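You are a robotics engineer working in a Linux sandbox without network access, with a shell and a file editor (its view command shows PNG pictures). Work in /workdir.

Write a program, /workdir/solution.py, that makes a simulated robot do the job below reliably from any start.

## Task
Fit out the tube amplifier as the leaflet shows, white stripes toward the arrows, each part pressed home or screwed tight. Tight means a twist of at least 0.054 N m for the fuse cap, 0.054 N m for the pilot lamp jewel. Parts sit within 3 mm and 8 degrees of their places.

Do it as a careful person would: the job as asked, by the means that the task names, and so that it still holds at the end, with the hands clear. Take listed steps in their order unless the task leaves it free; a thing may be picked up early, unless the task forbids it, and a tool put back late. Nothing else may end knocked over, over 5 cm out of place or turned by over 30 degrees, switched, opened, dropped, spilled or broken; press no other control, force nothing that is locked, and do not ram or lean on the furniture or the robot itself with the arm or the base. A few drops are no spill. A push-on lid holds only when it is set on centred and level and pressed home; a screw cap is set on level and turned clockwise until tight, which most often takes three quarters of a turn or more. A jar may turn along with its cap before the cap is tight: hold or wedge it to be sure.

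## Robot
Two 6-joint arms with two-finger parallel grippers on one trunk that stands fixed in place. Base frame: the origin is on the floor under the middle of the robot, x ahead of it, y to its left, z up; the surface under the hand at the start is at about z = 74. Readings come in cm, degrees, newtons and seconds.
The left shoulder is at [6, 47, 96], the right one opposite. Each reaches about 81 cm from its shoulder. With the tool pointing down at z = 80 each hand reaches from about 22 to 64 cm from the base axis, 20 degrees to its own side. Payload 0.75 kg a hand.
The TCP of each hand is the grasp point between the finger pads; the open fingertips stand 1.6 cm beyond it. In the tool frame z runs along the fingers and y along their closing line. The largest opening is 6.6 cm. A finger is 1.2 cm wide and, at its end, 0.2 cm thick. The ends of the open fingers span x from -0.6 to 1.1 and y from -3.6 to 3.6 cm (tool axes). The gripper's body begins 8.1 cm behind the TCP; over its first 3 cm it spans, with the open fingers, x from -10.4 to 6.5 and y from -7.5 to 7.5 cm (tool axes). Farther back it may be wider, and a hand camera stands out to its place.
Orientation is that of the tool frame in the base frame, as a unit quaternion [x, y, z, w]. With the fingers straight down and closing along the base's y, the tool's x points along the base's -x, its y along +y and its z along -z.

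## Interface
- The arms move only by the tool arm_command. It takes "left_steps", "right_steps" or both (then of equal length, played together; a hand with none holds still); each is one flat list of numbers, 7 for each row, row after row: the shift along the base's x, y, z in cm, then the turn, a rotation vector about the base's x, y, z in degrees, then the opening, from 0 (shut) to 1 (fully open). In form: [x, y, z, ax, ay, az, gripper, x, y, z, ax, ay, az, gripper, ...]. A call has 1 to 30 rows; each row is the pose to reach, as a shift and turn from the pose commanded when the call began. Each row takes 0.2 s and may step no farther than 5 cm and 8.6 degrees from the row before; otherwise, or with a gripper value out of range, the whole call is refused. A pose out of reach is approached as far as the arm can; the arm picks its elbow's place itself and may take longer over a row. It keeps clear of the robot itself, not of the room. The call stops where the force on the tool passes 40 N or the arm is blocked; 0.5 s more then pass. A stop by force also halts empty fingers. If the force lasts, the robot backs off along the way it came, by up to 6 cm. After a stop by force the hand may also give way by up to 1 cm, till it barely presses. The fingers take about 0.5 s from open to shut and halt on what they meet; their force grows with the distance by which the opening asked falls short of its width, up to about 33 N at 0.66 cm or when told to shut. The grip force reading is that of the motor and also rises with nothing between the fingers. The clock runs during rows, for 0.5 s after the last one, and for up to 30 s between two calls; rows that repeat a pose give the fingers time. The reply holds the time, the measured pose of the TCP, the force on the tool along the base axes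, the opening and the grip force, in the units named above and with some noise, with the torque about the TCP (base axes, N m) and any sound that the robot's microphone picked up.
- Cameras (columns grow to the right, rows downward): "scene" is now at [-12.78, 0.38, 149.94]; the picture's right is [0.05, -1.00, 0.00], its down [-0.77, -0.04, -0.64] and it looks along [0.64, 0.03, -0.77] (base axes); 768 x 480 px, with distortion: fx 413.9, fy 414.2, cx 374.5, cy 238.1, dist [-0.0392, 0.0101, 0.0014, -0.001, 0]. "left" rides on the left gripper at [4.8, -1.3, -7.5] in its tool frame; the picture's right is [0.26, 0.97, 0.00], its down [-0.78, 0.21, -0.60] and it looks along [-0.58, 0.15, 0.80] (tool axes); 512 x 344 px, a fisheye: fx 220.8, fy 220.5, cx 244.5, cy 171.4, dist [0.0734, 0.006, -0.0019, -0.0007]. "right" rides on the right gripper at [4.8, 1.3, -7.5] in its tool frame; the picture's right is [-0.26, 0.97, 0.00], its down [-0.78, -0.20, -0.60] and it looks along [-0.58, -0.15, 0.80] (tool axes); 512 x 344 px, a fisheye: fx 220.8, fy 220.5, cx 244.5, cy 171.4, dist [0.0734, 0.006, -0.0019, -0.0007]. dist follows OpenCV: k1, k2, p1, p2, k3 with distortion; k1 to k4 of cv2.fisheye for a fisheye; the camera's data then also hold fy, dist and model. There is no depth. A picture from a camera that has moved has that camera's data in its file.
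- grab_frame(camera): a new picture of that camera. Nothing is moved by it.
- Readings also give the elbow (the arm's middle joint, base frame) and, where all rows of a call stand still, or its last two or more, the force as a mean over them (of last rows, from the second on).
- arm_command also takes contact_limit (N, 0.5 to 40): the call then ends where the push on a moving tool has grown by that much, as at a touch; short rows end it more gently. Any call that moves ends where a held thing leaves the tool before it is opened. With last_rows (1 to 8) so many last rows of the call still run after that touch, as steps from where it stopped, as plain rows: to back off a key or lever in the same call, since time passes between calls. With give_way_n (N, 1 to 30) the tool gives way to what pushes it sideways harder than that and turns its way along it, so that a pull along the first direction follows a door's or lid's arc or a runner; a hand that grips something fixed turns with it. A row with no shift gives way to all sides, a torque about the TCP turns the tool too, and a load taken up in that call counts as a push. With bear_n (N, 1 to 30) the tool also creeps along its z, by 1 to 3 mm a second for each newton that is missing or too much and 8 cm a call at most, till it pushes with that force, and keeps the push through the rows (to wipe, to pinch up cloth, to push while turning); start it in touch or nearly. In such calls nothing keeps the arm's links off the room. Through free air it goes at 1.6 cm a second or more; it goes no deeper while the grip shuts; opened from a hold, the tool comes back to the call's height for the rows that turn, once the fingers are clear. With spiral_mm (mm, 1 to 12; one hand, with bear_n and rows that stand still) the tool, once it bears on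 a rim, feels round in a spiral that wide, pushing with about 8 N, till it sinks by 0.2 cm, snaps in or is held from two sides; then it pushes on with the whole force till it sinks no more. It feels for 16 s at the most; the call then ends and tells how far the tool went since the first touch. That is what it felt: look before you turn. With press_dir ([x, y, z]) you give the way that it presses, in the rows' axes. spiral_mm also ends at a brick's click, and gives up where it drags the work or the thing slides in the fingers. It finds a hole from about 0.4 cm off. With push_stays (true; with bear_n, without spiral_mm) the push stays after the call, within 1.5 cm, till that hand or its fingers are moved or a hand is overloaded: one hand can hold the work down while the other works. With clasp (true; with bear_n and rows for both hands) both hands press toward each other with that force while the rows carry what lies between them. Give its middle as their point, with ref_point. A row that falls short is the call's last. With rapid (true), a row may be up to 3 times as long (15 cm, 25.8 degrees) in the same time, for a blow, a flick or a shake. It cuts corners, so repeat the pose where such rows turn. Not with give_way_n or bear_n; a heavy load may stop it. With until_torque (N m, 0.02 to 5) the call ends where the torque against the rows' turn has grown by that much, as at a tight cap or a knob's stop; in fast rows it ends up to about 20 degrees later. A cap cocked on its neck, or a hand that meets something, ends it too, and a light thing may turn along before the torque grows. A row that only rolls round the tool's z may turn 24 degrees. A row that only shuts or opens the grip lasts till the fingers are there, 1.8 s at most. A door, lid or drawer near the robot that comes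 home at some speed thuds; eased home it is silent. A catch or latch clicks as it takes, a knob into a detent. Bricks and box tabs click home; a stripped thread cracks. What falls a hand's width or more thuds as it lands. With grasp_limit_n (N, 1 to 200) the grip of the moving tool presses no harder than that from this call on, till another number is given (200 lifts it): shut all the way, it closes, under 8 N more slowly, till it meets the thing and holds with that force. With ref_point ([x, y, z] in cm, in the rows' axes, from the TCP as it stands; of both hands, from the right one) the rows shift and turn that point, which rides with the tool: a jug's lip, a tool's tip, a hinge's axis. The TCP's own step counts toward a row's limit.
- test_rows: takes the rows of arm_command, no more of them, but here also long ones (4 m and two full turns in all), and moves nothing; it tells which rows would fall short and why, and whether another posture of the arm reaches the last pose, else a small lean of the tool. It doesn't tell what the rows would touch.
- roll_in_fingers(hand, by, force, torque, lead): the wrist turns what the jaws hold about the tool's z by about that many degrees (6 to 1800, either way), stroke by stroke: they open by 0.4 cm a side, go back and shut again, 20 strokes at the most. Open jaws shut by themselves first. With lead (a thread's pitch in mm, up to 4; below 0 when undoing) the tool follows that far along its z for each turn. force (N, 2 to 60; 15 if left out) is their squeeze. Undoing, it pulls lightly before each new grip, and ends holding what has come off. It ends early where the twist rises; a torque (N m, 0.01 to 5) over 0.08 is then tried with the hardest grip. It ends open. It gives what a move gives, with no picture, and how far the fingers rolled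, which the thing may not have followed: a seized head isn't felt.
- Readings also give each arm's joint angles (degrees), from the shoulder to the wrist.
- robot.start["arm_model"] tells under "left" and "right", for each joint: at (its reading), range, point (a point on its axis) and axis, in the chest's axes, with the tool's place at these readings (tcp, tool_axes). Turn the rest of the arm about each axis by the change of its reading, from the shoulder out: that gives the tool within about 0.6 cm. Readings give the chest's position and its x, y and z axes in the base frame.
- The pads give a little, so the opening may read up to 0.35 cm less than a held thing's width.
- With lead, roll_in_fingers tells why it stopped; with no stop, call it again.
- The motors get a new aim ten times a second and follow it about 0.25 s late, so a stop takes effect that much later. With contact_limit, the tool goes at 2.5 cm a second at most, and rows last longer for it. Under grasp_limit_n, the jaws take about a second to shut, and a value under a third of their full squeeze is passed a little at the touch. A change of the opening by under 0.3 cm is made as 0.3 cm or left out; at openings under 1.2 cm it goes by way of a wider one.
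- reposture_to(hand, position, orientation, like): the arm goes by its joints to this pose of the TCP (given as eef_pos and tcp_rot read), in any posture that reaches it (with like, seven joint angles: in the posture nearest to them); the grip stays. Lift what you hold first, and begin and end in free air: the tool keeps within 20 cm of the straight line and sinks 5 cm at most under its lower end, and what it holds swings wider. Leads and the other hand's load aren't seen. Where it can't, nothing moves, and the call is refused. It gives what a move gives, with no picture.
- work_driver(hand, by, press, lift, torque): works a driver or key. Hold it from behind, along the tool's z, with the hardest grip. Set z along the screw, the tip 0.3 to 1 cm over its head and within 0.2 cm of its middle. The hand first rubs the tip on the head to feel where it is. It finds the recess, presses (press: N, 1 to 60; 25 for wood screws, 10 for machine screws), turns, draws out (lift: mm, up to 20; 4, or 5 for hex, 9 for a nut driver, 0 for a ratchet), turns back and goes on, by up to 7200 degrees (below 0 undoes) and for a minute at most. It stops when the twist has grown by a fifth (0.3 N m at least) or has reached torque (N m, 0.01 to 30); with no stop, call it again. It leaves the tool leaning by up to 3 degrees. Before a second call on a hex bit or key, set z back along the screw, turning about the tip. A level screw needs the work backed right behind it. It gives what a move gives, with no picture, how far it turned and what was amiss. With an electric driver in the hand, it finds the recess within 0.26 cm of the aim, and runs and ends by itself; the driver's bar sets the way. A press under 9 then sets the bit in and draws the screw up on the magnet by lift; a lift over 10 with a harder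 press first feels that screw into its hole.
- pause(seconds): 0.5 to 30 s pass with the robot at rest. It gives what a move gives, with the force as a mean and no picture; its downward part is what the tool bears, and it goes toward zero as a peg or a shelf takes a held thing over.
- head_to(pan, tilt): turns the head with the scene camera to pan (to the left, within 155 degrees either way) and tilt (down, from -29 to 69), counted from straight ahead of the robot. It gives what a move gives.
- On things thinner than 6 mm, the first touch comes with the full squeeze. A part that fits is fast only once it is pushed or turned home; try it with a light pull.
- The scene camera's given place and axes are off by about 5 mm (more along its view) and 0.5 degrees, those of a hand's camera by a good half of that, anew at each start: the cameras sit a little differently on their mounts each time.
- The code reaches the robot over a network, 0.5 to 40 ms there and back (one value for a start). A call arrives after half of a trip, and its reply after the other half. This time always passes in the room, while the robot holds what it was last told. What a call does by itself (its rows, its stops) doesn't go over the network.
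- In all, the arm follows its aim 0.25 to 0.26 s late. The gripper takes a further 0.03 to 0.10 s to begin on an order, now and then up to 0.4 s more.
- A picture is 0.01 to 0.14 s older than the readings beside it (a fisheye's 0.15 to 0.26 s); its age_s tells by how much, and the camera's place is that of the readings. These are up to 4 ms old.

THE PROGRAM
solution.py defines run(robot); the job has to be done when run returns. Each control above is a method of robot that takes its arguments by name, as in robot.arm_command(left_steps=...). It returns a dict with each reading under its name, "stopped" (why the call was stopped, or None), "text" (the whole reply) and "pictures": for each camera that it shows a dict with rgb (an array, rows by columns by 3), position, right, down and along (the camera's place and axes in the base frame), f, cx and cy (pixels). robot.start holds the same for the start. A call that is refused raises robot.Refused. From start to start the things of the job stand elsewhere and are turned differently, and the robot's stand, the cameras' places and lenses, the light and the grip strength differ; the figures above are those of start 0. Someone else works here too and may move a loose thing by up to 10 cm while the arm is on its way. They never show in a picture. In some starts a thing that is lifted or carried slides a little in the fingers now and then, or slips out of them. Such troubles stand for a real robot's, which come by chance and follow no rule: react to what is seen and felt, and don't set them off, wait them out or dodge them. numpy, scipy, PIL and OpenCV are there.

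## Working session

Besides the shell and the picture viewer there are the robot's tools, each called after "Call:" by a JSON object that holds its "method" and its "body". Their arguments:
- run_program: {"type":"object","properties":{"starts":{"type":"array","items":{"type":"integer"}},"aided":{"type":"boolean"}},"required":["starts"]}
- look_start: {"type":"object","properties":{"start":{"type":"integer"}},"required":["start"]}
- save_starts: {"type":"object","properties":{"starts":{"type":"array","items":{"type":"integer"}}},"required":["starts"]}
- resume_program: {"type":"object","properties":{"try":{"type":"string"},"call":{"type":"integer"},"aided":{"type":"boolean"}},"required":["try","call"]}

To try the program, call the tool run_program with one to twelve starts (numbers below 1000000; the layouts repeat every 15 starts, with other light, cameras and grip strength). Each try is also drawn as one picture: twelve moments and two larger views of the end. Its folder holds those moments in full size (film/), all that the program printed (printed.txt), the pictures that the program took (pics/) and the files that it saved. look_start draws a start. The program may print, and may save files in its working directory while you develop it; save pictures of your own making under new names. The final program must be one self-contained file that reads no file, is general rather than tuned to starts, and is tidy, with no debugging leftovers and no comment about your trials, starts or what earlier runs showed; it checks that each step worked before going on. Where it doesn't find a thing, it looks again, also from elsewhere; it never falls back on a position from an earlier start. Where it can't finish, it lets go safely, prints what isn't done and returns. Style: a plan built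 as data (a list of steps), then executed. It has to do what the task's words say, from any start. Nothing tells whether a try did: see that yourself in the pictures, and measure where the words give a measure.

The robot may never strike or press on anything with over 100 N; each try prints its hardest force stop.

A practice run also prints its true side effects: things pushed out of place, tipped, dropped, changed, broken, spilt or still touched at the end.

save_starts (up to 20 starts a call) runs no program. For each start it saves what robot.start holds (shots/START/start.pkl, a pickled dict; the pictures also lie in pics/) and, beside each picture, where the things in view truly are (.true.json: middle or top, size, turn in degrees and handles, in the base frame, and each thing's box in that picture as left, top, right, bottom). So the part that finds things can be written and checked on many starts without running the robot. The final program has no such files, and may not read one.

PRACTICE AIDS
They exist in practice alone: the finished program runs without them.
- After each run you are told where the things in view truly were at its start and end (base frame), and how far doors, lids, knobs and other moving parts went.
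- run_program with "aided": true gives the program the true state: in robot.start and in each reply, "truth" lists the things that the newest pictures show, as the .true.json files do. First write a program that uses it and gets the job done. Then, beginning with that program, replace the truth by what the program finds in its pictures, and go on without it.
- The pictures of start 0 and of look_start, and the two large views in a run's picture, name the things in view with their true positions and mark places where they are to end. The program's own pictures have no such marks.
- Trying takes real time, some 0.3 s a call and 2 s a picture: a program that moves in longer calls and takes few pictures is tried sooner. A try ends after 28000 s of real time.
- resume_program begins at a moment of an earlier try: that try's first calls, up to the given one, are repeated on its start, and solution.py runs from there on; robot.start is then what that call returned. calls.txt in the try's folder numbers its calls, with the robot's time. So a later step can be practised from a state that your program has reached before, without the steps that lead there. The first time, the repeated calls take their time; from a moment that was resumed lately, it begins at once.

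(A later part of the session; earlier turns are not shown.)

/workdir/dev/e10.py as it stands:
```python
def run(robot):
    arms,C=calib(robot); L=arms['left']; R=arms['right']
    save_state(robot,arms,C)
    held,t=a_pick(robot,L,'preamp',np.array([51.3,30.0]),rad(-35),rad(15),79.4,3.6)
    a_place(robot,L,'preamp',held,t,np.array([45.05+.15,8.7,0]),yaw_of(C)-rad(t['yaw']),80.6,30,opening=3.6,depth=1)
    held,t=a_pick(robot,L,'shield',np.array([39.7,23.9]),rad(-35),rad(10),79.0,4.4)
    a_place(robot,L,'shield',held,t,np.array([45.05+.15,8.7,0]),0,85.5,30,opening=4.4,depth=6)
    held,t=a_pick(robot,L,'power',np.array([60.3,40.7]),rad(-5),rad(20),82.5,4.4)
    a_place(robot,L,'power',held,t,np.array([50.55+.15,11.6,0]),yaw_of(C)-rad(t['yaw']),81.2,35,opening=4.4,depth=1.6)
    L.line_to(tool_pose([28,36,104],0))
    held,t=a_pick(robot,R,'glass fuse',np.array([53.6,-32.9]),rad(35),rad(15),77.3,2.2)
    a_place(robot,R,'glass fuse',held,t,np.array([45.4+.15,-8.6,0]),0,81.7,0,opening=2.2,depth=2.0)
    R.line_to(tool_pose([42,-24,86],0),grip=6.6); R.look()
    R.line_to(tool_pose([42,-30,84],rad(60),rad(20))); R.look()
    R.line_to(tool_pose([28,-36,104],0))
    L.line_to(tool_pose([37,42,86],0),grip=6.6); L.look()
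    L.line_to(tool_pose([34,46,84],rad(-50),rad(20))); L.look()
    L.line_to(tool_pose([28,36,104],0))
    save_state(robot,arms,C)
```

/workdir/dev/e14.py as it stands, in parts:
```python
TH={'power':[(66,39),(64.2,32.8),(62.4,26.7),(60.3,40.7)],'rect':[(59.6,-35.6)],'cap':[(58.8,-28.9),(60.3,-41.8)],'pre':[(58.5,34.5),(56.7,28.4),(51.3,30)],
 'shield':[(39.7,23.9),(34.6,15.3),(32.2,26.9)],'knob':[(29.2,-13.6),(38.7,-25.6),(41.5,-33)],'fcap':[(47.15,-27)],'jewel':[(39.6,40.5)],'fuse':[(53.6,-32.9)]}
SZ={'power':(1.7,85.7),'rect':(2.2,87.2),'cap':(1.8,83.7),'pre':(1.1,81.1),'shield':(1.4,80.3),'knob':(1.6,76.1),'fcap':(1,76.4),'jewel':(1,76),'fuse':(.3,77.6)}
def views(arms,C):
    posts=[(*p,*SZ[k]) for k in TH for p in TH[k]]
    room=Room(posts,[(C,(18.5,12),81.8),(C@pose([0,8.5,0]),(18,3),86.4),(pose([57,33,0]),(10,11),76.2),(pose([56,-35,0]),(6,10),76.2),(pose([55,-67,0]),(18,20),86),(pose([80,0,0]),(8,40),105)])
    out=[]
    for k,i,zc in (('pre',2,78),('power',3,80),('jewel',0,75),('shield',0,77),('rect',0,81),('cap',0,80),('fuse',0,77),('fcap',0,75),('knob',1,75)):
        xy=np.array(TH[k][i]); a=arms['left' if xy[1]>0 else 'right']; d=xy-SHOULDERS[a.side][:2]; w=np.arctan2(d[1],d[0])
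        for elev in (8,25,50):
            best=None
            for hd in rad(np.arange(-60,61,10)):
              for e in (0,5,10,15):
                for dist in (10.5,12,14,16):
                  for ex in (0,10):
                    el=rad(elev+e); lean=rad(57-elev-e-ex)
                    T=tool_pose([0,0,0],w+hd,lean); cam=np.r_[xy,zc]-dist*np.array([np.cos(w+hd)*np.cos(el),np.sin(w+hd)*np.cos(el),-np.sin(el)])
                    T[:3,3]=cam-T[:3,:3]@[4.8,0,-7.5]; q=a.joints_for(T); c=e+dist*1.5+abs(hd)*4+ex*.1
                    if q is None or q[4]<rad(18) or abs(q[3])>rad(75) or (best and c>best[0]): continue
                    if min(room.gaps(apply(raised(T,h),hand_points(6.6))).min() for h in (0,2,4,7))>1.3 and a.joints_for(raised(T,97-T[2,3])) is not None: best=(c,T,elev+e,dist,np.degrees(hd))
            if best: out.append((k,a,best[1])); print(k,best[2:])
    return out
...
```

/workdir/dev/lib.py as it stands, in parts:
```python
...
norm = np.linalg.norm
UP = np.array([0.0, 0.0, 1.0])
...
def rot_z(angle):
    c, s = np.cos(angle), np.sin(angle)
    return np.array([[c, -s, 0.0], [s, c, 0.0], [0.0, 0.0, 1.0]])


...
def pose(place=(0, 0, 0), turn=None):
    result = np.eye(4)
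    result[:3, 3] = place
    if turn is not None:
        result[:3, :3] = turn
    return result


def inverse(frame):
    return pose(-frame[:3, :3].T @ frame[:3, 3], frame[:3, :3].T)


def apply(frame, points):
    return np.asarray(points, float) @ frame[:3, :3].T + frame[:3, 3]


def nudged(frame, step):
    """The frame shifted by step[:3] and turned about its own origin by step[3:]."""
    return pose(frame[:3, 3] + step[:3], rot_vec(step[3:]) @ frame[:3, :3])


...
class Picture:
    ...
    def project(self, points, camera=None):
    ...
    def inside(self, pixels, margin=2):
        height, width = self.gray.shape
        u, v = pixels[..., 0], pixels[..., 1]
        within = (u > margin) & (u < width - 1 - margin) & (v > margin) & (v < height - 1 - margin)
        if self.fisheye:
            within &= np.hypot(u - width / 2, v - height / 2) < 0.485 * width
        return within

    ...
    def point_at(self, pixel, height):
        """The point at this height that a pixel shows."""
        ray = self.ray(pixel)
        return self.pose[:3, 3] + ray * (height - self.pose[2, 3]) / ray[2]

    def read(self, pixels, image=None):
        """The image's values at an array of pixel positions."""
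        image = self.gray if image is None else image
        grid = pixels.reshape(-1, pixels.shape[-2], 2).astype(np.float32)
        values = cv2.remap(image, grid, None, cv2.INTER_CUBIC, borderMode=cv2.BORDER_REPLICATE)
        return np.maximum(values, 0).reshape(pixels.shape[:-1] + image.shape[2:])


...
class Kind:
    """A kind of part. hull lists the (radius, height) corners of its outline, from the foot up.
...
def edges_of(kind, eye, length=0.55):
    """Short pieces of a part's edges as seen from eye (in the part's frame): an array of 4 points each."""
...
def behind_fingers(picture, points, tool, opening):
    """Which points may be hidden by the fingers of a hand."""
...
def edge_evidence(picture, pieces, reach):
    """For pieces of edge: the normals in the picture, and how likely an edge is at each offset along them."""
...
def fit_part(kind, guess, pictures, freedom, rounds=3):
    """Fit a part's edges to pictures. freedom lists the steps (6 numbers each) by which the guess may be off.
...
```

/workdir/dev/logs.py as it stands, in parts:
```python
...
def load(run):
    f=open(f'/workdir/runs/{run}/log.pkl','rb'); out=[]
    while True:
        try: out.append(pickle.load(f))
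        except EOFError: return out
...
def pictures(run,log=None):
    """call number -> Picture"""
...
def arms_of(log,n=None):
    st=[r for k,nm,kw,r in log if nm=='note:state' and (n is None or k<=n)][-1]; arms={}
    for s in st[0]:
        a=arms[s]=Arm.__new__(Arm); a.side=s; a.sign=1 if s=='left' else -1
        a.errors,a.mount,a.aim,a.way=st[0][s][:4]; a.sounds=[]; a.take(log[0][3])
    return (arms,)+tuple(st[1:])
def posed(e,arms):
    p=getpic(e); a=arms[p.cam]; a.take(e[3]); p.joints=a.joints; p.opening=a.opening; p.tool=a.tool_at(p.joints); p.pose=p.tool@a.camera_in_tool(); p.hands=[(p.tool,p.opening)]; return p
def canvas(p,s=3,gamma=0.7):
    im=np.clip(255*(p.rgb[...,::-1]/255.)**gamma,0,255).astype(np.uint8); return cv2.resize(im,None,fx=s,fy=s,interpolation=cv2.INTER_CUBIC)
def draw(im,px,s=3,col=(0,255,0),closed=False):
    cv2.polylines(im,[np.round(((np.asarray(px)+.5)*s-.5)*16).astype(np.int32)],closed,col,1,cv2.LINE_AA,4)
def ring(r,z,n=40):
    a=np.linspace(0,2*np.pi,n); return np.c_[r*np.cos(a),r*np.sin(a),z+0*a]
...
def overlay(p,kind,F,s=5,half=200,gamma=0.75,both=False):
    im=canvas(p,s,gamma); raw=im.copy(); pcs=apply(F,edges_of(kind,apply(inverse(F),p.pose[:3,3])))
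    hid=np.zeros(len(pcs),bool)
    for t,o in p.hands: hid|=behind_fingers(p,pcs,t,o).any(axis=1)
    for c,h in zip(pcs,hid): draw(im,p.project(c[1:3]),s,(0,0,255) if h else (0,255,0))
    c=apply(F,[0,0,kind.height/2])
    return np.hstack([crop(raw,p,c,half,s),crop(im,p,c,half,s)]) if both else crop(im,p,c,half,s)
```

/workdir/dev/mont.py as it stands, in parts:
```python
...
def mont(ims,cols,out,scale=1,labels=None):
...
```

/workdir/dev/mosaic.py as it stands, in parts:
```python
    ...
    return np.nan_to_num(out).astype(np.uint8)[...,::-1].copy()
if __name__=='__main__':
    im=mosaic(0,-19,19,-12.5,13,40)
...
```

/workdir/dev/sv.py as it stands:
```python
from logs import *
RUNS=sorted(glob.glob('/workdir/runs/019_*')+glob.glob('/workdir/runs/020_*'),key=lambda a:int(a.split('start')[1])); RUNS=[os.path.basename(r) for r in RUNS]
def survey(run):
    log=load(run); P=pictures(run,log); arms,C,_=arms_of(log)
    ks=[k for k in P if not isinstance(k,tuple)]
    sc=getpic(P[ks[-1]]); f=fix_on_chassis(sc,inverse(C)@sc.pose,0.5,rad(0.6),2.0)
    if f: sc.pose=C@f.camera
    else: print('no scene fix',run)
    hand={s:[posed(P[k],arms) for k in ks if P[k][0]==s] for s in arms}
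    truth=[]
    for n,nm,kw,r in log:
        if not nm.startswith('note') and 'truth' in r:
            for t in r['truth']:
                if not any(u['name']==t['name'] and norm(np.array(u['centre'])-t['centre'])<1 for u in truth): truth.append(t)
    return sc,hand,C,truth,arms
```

Call:
{"method": "resume_program", "body": {"try": "020_start49", "call": 61}}

```text
start 49: the program ran to its end; ended at 264 s after 105 calls; force stops 0; side effects: none; picture: runs/021_start49/film.png
truly, at the start (base frame, cm): amplifier chassis middle [49.8, -2.7, 80.1], turned -89.0 degrees; power tube middle [66.0, 39.0, 80.2], turned -87.0 degrees; power tube middle [64.2, 32.8, 80.2], turned -142.0 degrees; power tube middle [62.4, 26.7, 80.2], turned -107.0 degrees; power tube middle [60.3, 40.7, 80.2], turned -52.0 degrees; rectifier tube middle [59.6, -35.6, 81.0], turned -108.0 degrees; plug-in capacitor middle [58.8, -28.9, 79.2], turned -53.0 degrees; plug-in capacitor middle [60.3, -41.8, 79.2], turned -133.0 degrees; preamp tube middle [58.5, 34.5, 78.3], turned -127.0 degrees; tube shield middle [39.7, 23.9, 77.1], turned -105.0 degrees; control knob middle [29.2, -13.6, 75.0], turned -65.0 degrees; preamp tube middle [56.7, 28.4, 78.3], turned -67.0 degrees; tube shield middle [34.6, 15.3, 77.1], turned -114.0 degrees; control knob middle [38.7, -25.6, 75.0], turned -102.0 degrees; preamp tube middle [51.3, 30.0, 78.3], turned -97.0 degrees; tube shield middle [32.2, 26.9, 77.1], turned -117.0 degrees
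truly, at the end (base frame, cm): amplifier chassis middle [49.8, -2.7, 80.1], turned -89.0 degrees; power tube middle [66.0, 39.0, 80.2], turned -87.0 degrees; power tube middle [64.2, 32.8, 80.2], turned -142.0 degrees; power tube middle [62.4, 26.7, 80.2], turned -107.0 degrees; power tube middle [60.3, 40.7, 80.2], turned -52.0 degrees; rectifier tube middle [59.6, -35.6, 81.0], turned -108.0 degrees; plug-in capacitor middle [58.8, -28.9, 79.2], turned -53.0 degrees; plug-in capacitor middle [60.3, -41.8, 79.2], turned -133.0 degrees; preamp tube middle [58.5, 34.5, 78.3], turned -127.0 degrees; tube shield middle [39.7, 23.9, 77.1], turned -105.0 degrees; control knob middle [29.2, -13.6, 75.0], turned -65.0 degrees; preamp tube middle [56.7, 28.4, 78.3], turned -67.0 degrees; tube shield middle [34.6, 15.3, 77.1], turned -114.0 degrees; control knob middle [38.7, -25.6, 75.0], turned -102.0 degrees; preamp tube middle [51.3, 30.0, 78.3], turned -97.0 degrees; tube shield middle [32.2, 26.9, 77.1], turned -117.0 degrees
pre (13, 16, np.float64(-50.0))
pre (25, 14, np.float64(29.999999999999996))
pre (50, 12, np.float64(0.0))
power (8, 10.5, np.float64(-50.0))
power (25, 10.5, np.float64(-20.0))
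power (50, 10.5, np.float64(-20.0))
jewel (18, 16, np.float64(-59.99999999999999))
jewel (25, 16, np.float64(50.0))
jewel (50, 12, np.float64(0.0))
shield (8, 12, np.float64(-59.99999999999999))
shield (25, 12, np.float64(-59.99999999999999))
shield (50, 10.5, np.float64(0.0))
rect (8, 16, np.float64(-29.999999999999996))
rect (25, 14, np.float64(0.0))
rect (50, 14, np.float64(0.0))
cap (18, 12, np.float64(-20.0))
cap (25, 12, np.float64(-20.0))
cap (50, 14, np.float64(-29.999999999999996))
fuse (23, 16, np.float64(-29.999999999999996))
fuse (25, 16, np.float64(-29.999999999999996))
fuse (50, 12, np.float64(0.0))
fcap (30, 14, np.float64(29.999999999999996))
fcap (50, 14, np.float64(0.0))
knob (18, 16, np.float64(-50.0))
knob (25, 16, np.float64(-40.0))
knob (50, 12, np.float64(0.0))
real time 130, cpu 6, calls 105
```

```bash
cd /workdir/dev; cat > sh.py <<'E'
from logs import *
exec(open('e14.py').read().split('def views')[0])
IDX=dict(pre=2,power=3,jewel=0,shield=0,rect=0,cap=0,fuse=0,fcap=0,knob=1)
def side_views():
    log=load('021_start49'); P=pictures('021_start49',log); arms,C,_=arms_of(load('020_start49')); out={}
    for n,nm,kw,r in log:
        if nm=='note:view': out.setdefault(r,[]).append(posed(P[n],arms))
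    return out
def elevation(p,xy,z0,z1,half,s,gamma=.65):
    d=np.array(xy)-p.pose[:2,3]; d/=norm(d); u=np.array([d[1],-d[0],0])
    a,z=np.meshgrid(np.arange(-half,half,1/s),np.arange(z1,z0,-1/s)); pts=np.r_[xy,0]+a[...,None]*u+z[...,None]*UP
    im=np.clip(255*(p.read(p.project(pts),p.rgb)[...,::-1]/255)**gamma,0,255).astype(np.uint8).copy()
    for zz in np.arange(np.ceil(z0),z1): y=int((z1-zz)*s); cv2.line(im,(0,y),(14,y),(0,255,0),1); cv2.line(im,(im.shape[1]-14,y),(im.shape[1],y),(0,255,0),1); cv2.putText(im,'%d'%zz,(0,y-2),0,.4,(0,255,0))
    for aa in np.arange(-2,3): x=int((aa+half)*s); cv2.line(im,(x,0),(x,12),(0,255,0),1)
    return im
E
python3 - <<'E'
from sh import *
V=side_views(); ims=[]
for k,js in (('power',(0,1)),('rect',(0,1)),('cap',(0,1))):
    for j in js: ims.append(elevation(V[k][j],TH[k][IDX[k]],74.5,88,2.8,58))
mont(ims,6,'../v/a.png'); ims=[]
for k,js in (('pre',(0,1)),('shield',(0,1)),('fuse',(0,2))):
    for j in js: ims.append(elevation(V[k][j],TH[k][IDX[k]],73.5,81.8,2.3,70))
a=np.hstack(ims); ims=[]
for k,js in (('jewel',(0,1)),('fcap',(0,1)),('knob',(0,1))):
    for j in js: ims.append(elevation(V[k][j],TH[k][IDX[k]],73,77.6,2.3,70))
cv2.imwrite('../v/b.png',np.vstack([a,np.hstack(ims)]))
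E
```

```text
(no output)
```

View /workdir/v/a.png

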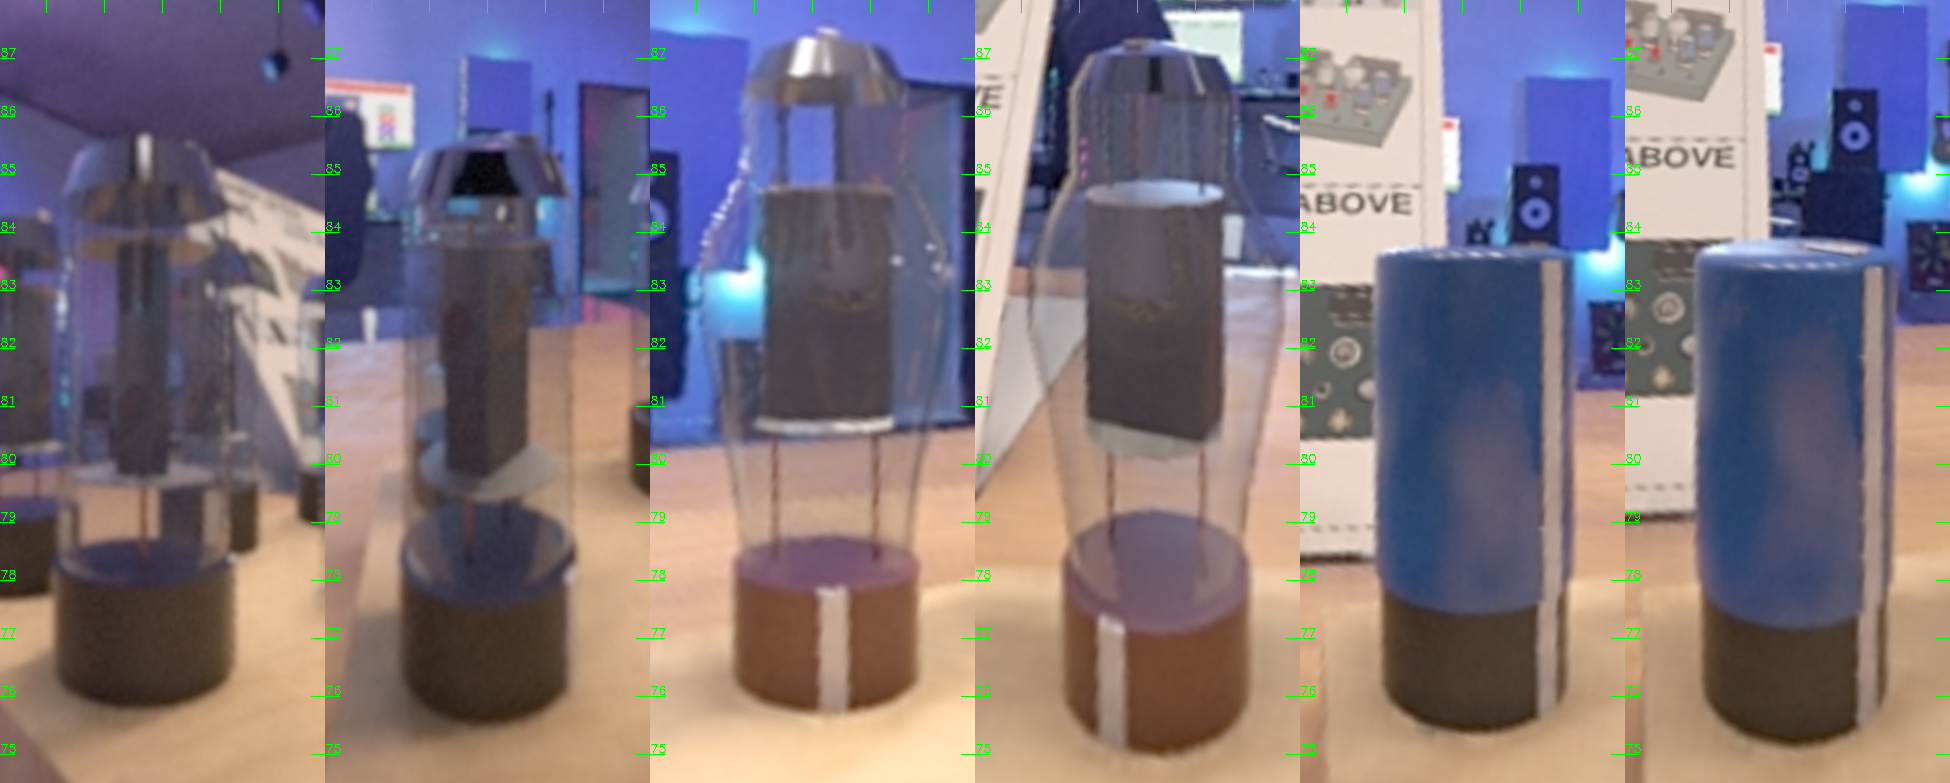

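View /workdir/v/b.png

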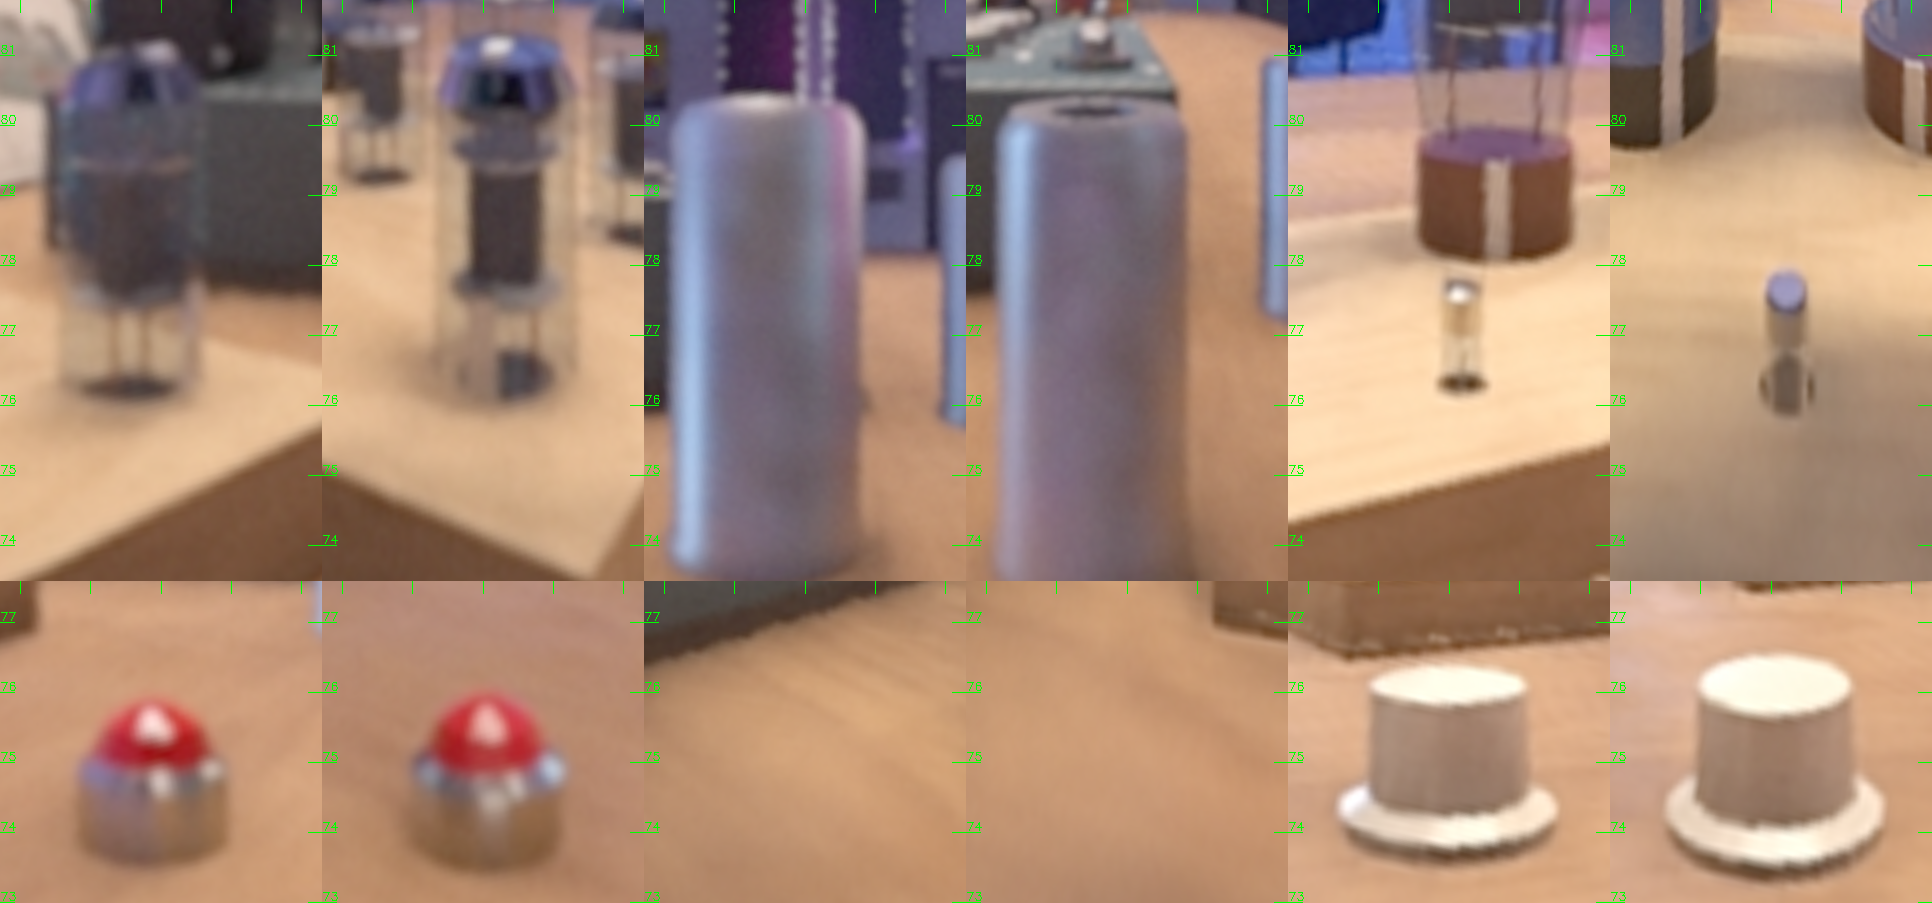

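```bash
cd /workdir/dev; python3 - <<'E'
from sh import *
from sv import survey
V=side_views(); sc,hand,C,truth,arms=survey('020_start49')
ps=[hand['right'][-2],V['rect'][1],V['fuse'][0],V['fcap'][0],V['fcap'][1],V['knob'][2]]
ims=[]
for p in ps:
    im=canvas(p,1,.8); draw(im,p.project(ring(1,74)+[47.15,-27,0]),1); ims.append(im)
mont(ims,3,'../v/a.png',1.2)
E
```

```text
(no output)
```

View /workdir/v/a.png

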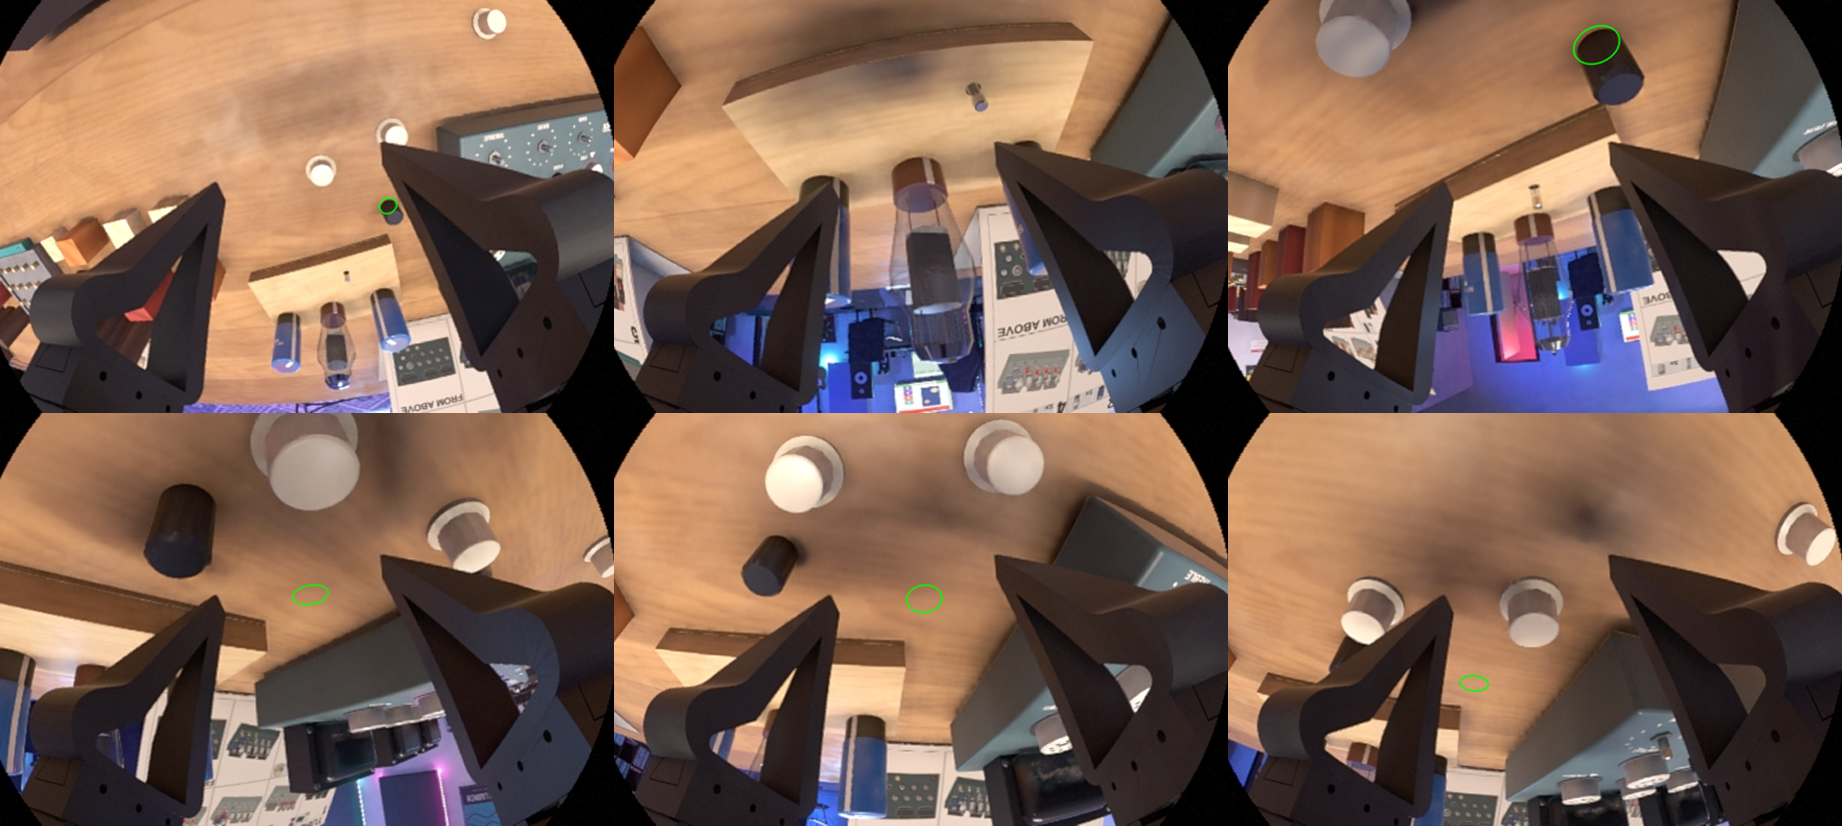

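```bash
cd /workdir; cd dev; cat > shape.py <<'E'
from sh import *
from sv import *
def K(name,hull,rings,solids=None,stand=74): return Kind(name,hull,rings,solids,stand)
def disc(r,z): return [(r,z-.03),(r,z)]
def mk(k,p):
    if k=='power':
        rb,zb,rg,zg,rd,r2,z2,rm,m1,m2=p
        return K(k,[(rb,1.4),(rb,zb),(rg,zb),(rg,zg),(r2,z2),(0,10.9)],[(rb,1.4),(rb,zb),(rd,zg),(r2,z2),(rm,m1),(rm,m2)],[[(rb,1.4),(rb,zb)],[(.65,m1),(.65,m2)],disc(rm,m1),disc(rm,m2),[(rd,zg),(r2,z2),(0,10.9)]],74.8)
    if k=='rect':
        rb,zb,r0,r1,z1,rn,zg,rd,r2,z2,rm,m1,m2=p
        return K(k,[(rb,1.4),(rb,zb),(r0,zb),(r1,z1),(2.1,8.5),(rn,10.2),(rn,zg),(r2,z2),(0,12.4)],[(rb,1.4),(rb,zb),(rd,zg),(r2,z2),(rm,m1),(rm,m2)],[[(rb,1.4),(rb,zb)],[(1.05,m1),(1.05,m2)],disc(rm,m2),[(rd,zg),(r2,z2),(0,12.4)]],74.8)
    if k=='cap':
        rb,zb,rc,zc=p
        return K(k,[(rb,1.4),(rb,zb),(rc,zb),(rc,zc),(0,8.9)],[(rb,1.4),(rc,zb),(rc,zc)],None,74.8)
    if k=='pre':
        rg,zg,rd,r2,z2,rm,m1,m2=p
        return K(k,[(rg,.7),(rg,zg),(r2,z2),(0,5.6)],[(rg,.7),(rd,zg),(r2,z2),(rm,m1),(rm,m2)],[[(.45,m1),(.45,m2)],disc(rm,m1),disc(rm,m2),[(rd,zg),(r2,z2),(0,5.6)]],75.5)
    if k=='shield':
        r,z,rt,rh,zh=p
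        return K(k,[(r,0),(r,z),(rt,zh)],[(r,0),(rt,zh),(rh,zh)])
    if k=='fuse':
        r,z,zt=p
        return K(k,[(r,1.8),(r,zt)],[(r,z),(r,zt)],None,74.4)
    if k=='jewel':
        r,z,rd,zd,r2,r3,zt=p
        return K(k,[(r,0),(r,z),(rd,zd),(r2,1.45),(r3,1.75),(0,zt)],[(r,0),(r,z),(rd,zd),(r2,1.45),(r3,1.75)])
    if k=='knob':
        r,z,r1,z1,r2,z2=p
        return K(k,[(r,0),(r,z),(r1,z1),(r2,z2)],[(r,0),(r,z),(r1,z1),(r2,z2)])
    if k=='fcap':
        r,z,r2,z2=p
        return K(k,[(r,0),(r,z),(r2,z2)],[(r,0),(r2,z2)])
P0=dict(power=[1.6,3.4,1.5,9.8,1.4,.95,10.55,1.2,5,9],rect=[1.6,3.4,1.45,2.2,7.7,1.4,11.45,1.35,.95,12.15,1.2,5.8,9.85],cap=[1.6,3.1,1.7,8.78],pre=[1.03,4.8,.95,.7,5.35,.78,2.15,4.15],
 shield=[1.37,6.05,1.2,.63,6.3],fuse=[.3,2.5,3.2],jewel=[1.05,.85,.8,1.1,.68,.42,1.9],knob=[1.55,.3,1.2,.5,1.12,2.1],fcap=[.97,2.2,.87,2.4])
NAMES=dict(power='power',rect='rectifier',cap='capacitor',pre='preamp',shield='shield',fuse='glass fuse',knob='knob')
def observations():
    obs={k:[] for k in P0}; V=side_views(); allv=[p for v in V.values() for p in v]
    for k in P0:
        for xy in TH[k]:
            for p in allv: obs[k].append((p,np.array(xy)+[-.1,.15],.3))
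    obs['fcap']=[(p,V['fcap'][1].point_at((131,122),75.2)[:2],.3) for p in V['fcap']+V['knob']]+[(p,np.array([47.15,-27]),.3) for p in V['fuse']+V['cap']]
    log=load('018_start4'); P=pictures('018_start4',log); arms,C,_=arms_of(log); obs['fcap']+=[(posed(P[n],arms),np.array([47.2,-26.95]),.2) for n in (3,16)]
    log=load('017_start4'); P=pictures('017_start4',log); obs['jewel']+=[(posed(P[n],arms),np.array([39.6,40.5]),.2) for n in (243,245)]
    for k,ns,xy in (('pre',(41,54),(51.45,30)),('shield',(95,101),(39.85,23.9)),('power',(154,162),(60.45,40.7)),('fuse',(207,214),(53.7,-32.9))): obs[k]+=[(posed(P[n],arms),np.array(xy),.2) for n in ns]
    for r in RUNS:
        sc,hand,C,truth,arms=survey(r); c=[t for t in truth if 'chassis' in t['name']][0]
        for k in NAMES:
            for t in truth:
                if NAMES[k] in t['name']:
                    for s in hand:
                        for p in hand[s][-5:]: obs[k].append((p,np.array(t['centre'][:2])+.7*(C[:2,3]-c['centre'][:2]),.45))
    for k in obs:
        kind=mk(k,P0[k]); keep=[]
        for p,xy,sd in obs[k]:
            c=np.r_[xy,kind.stand+kind.height*.6]; d=norm(c-p.pose[:3,3])
            if d<(17 if k=='fuse' else 22) and p.inside(p.project(c),25) and not behind_fingers(p,c[None],*p.hands[0])[0]: keep.append((d,p,xy,sd))
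        obs[k]=[o[1:] for o in sorted(keep,key=lambda o:o[0])[:70]]
    return obs
def refine(k,obs,iters=3):
    par=np.array(P0[k],float); n=len(par)
    for it in range(iters):
        kind=mk(k,par); H=np.eye(n)/.1**2; g=(np.array(P0[k])-par)/.1**2; scs=[]; fits=[]
        for p,xy,sd in obs:
            F,sc,cov=fit_part(kind,pose([*xy,kind.stand]),[p],np.diag([sd,sd,.08,0,0,0])[:3]); scs.append(sc); fits.append((p,F,sc))
            if sc<.25: continue
            eye=apply(inverse(F),p.pose[:3,3]); L=edges_of(kind,eye); W=apply(F,L)
            ok=(p.inside(p.project(W),3)&~behind_fingers(p,W,*p.hands[0])).all(axis=1); px=p.project(W).mean(axis=1); J=[]
            for i in range(n):
                L2=edges_of(mk(k,par+1e-5*np.eye(n)[i]),eye)
                if L2.shape!=L.shape: break
                J.append((p.project(apply(F,L2)).mean(axis=1)-px)/1e-5)
            else:
                J+=[(p.project(W+1e-4*e).mean(axis=1)-px)/1e-4 for e in np.eye(3)]
                nrm,place,st=edge_evidence(p,W[ok],3); A=np.sum(np.array(J)[:,ok]*nrm,axis=2).T
                sh=st*np.exp(-.5*(place/1.1)**2); w=sh.sum(1)/(sh.sum(1)+.15)/.6**2; d=(sh*place).sum(1)/(sh.sum(1)+1e-9)
                h=(A.T*w)@A; b=A.T@(w*d); h[n:,n:]+=np.diag([1/sd**2,1/sd**2,1/.08**2]); b[-1]-=(F[2,3]-kind.stand)/.08**2; X=np.linalg.solve(h[n:,n:],h[n:,:n])
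                H+=h[:n,:n]-h[:n,n:]@X; g+=b[:n]-X.T@b[n:]
        par=par+np.linalg.solve(H,g)
    print(k,len(obs),'score %.2f'%np.median(scs),np.round(par,3).tolist(),'sd',np.sqrt(np.diag(np.linalg.inv(H))).max().round(3),'dz %.2f'%np.median([F[2,3]-kind.stand for p,F,s in fits]))
    return par,fits
if __name__=='__main__':
    obs=observations(); ims=[]; out={}
    for k in P0:
        par,fits=refine(k,obs[k],5); out[k]=par
        for p,F,sc in fits[1:4:2]: ims.append(overlay(p,mk(k,par),F,3 if k in('power','rect','cap') else 4 if k in ('pre','shield') else 6,170))
    mont(ims,6,'../v/a.png'); pickle.dump(out,open('shape.pkl','wb'))
E
python3 shape.py
```

```text
power 23 score 0.55 [1.62, 3.316, 1.552, 9.703, 1.549, 0.939, 10.515, 1.264, 4.818, 8.941] sd 0.011 dz 0.07
rect 6 score 0.69 [1.632, 3.314, 1.422, 2.223, 7.828, 1.445, 11.541, 1.452, 1.048, 12.18, 1.195, 5.747, 9.757] sd 0.067 dz 0.13
cap 8 score 0.73 [1.617, 3.301, 1.723, 8.846] sd 0.021 dz 0.04
pre 24 score 0.55 [1.024, 4.912, 1.03, 0.802, 5.451, 0.837, 2.122, 4.088] sd 0.011 dz 0.01
shield 35 score 0.82 [1.36, 6.008, 1.205, 0.598, 6.435] sd 0.037 dz 0.01
fuse 11 score 0.63 [0.285, 2.505, 3.257] sd 0.053 dz 0.02
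jewel 6 score 0.57 [1.102, 0.887, 0.834, 1.127, 0.648, 0.347, 1.9] sd 0.1 dz 0.09
knob 10 score 0.84 [1.558, 0.262, 1.176, 0.481, 1.098, 2.029] sd 0.015 dz 0.01
fcap 7 score 0.75 [1.01, 2.298, 0.87, 2.526] sd 0.036 dz -0.02
```

View /workdir/v/a.png

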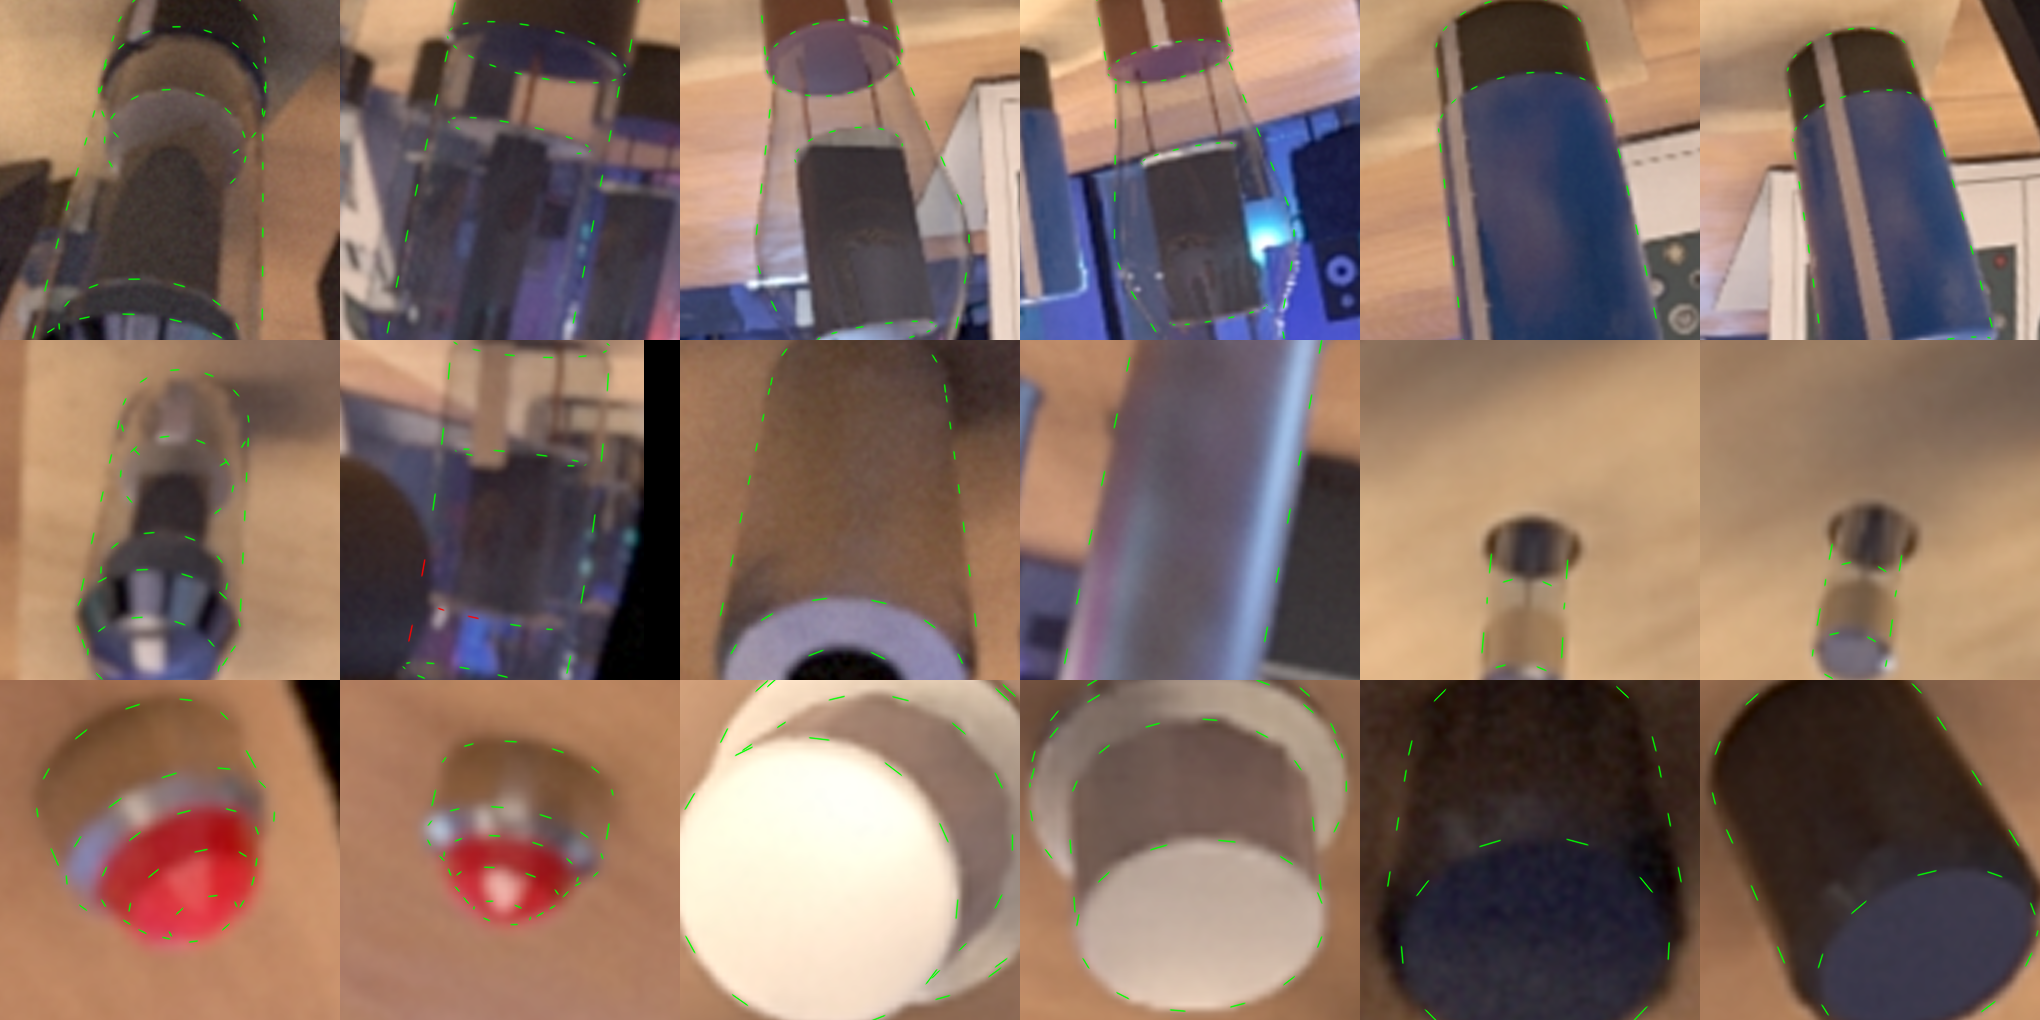

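```bash
cd /workdir/dev; python3 - <<'E'
from sv import *
L={}; ims=[]
for r in RUNS:
    sc,hand,C,truth,arms=survey(r); c=[t for t in truth if 'chassis' in t['name']][0]
    g=lambda n:[np.array(t['centre'][:2]) for t in truth if n in t['name']]
    pw=g('power'); pre=g('preamp'); cap=g('capac'); re_=g('rectif')[0]; fu=g('glass')[0]
    back=sorted(pw,key=lambda p:-norm(p-np.mean(pre,0)-[-8,6]))[:3]; back.sort(key=lambda p:-p[1])
    d=back[2]-back[0]; F=pose([*back[1],0],rot_z(np.arctan2(d[1],d[0])))
    cap.sort(key=lambda p:-p[1]); d=cap[1]-cap[0]; G=pose([*re_,0],rot_z(np.arctan2(d[1],d[0])))
    loc=lambda F,ps:sorted([tuple(apply(inverse(F),[*p,0])[:2]) for p in ps],key=lambda p:(round(p[1]/3),p[0]))
    L.setdefault('pw',[]).append(loc(F,pw)); L.setdefault('pre',[]).append(loc(F,pre)); L.setdefault('cap',[]).append(loc(G,cap)); L.setdefault('fu',[]).append(loc(G,[fu]))
    if len(ims)<8 and r[-2:] in('49','50','53','58'):
      for fr,p in ((F,hand['left'][-4]),(G,hand['right'][-4])):
        fr=nudged(fr,[*(.7*(C[:2,3]-c['centre'][:2])),0,0,0,0])
        x,y=np.meshgrid(np.arange(-12,12,.05),np.arange(6,-18,-.05)); im=p.read(p.project(apply(fr,np.stack([x,y,76.2+0*x],-1))),p.rgb)[...,::-1].clip(0,255).astype(np.uint8).copy()
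        for v in range(-10,11,2): cv2.line(im,(int((v+12)*20),0),(int((v+12)*20),480),(0,255*(v%10==0),0),1)
        for v in range(-16,5,2): cv2.line(im,(0,int((6-v)*20)),(480,int((6-v)*20)),(0,255*(v%10==0),0),1)
        ims.append(im)
for k in L: print(k,np.median(L[k],0).round(2).tolist(),np.std(L[k],0).max().round(2))
mont(ims,4,'../v/a.png')
E
```

```text
pw [[-6.41, -5.99], [-6.4, 0.04], [0.0, 0.0], [6.36, 0.04]] 0.04
pre [[6.4, -11.58], [-0.02, -5.96], [6.37, -5.96]] 0.05
cap [[-6.81, -0.0], [6.18, -0.0]] 0.04
fu [[-3.38, -5.7]] 0.06
```

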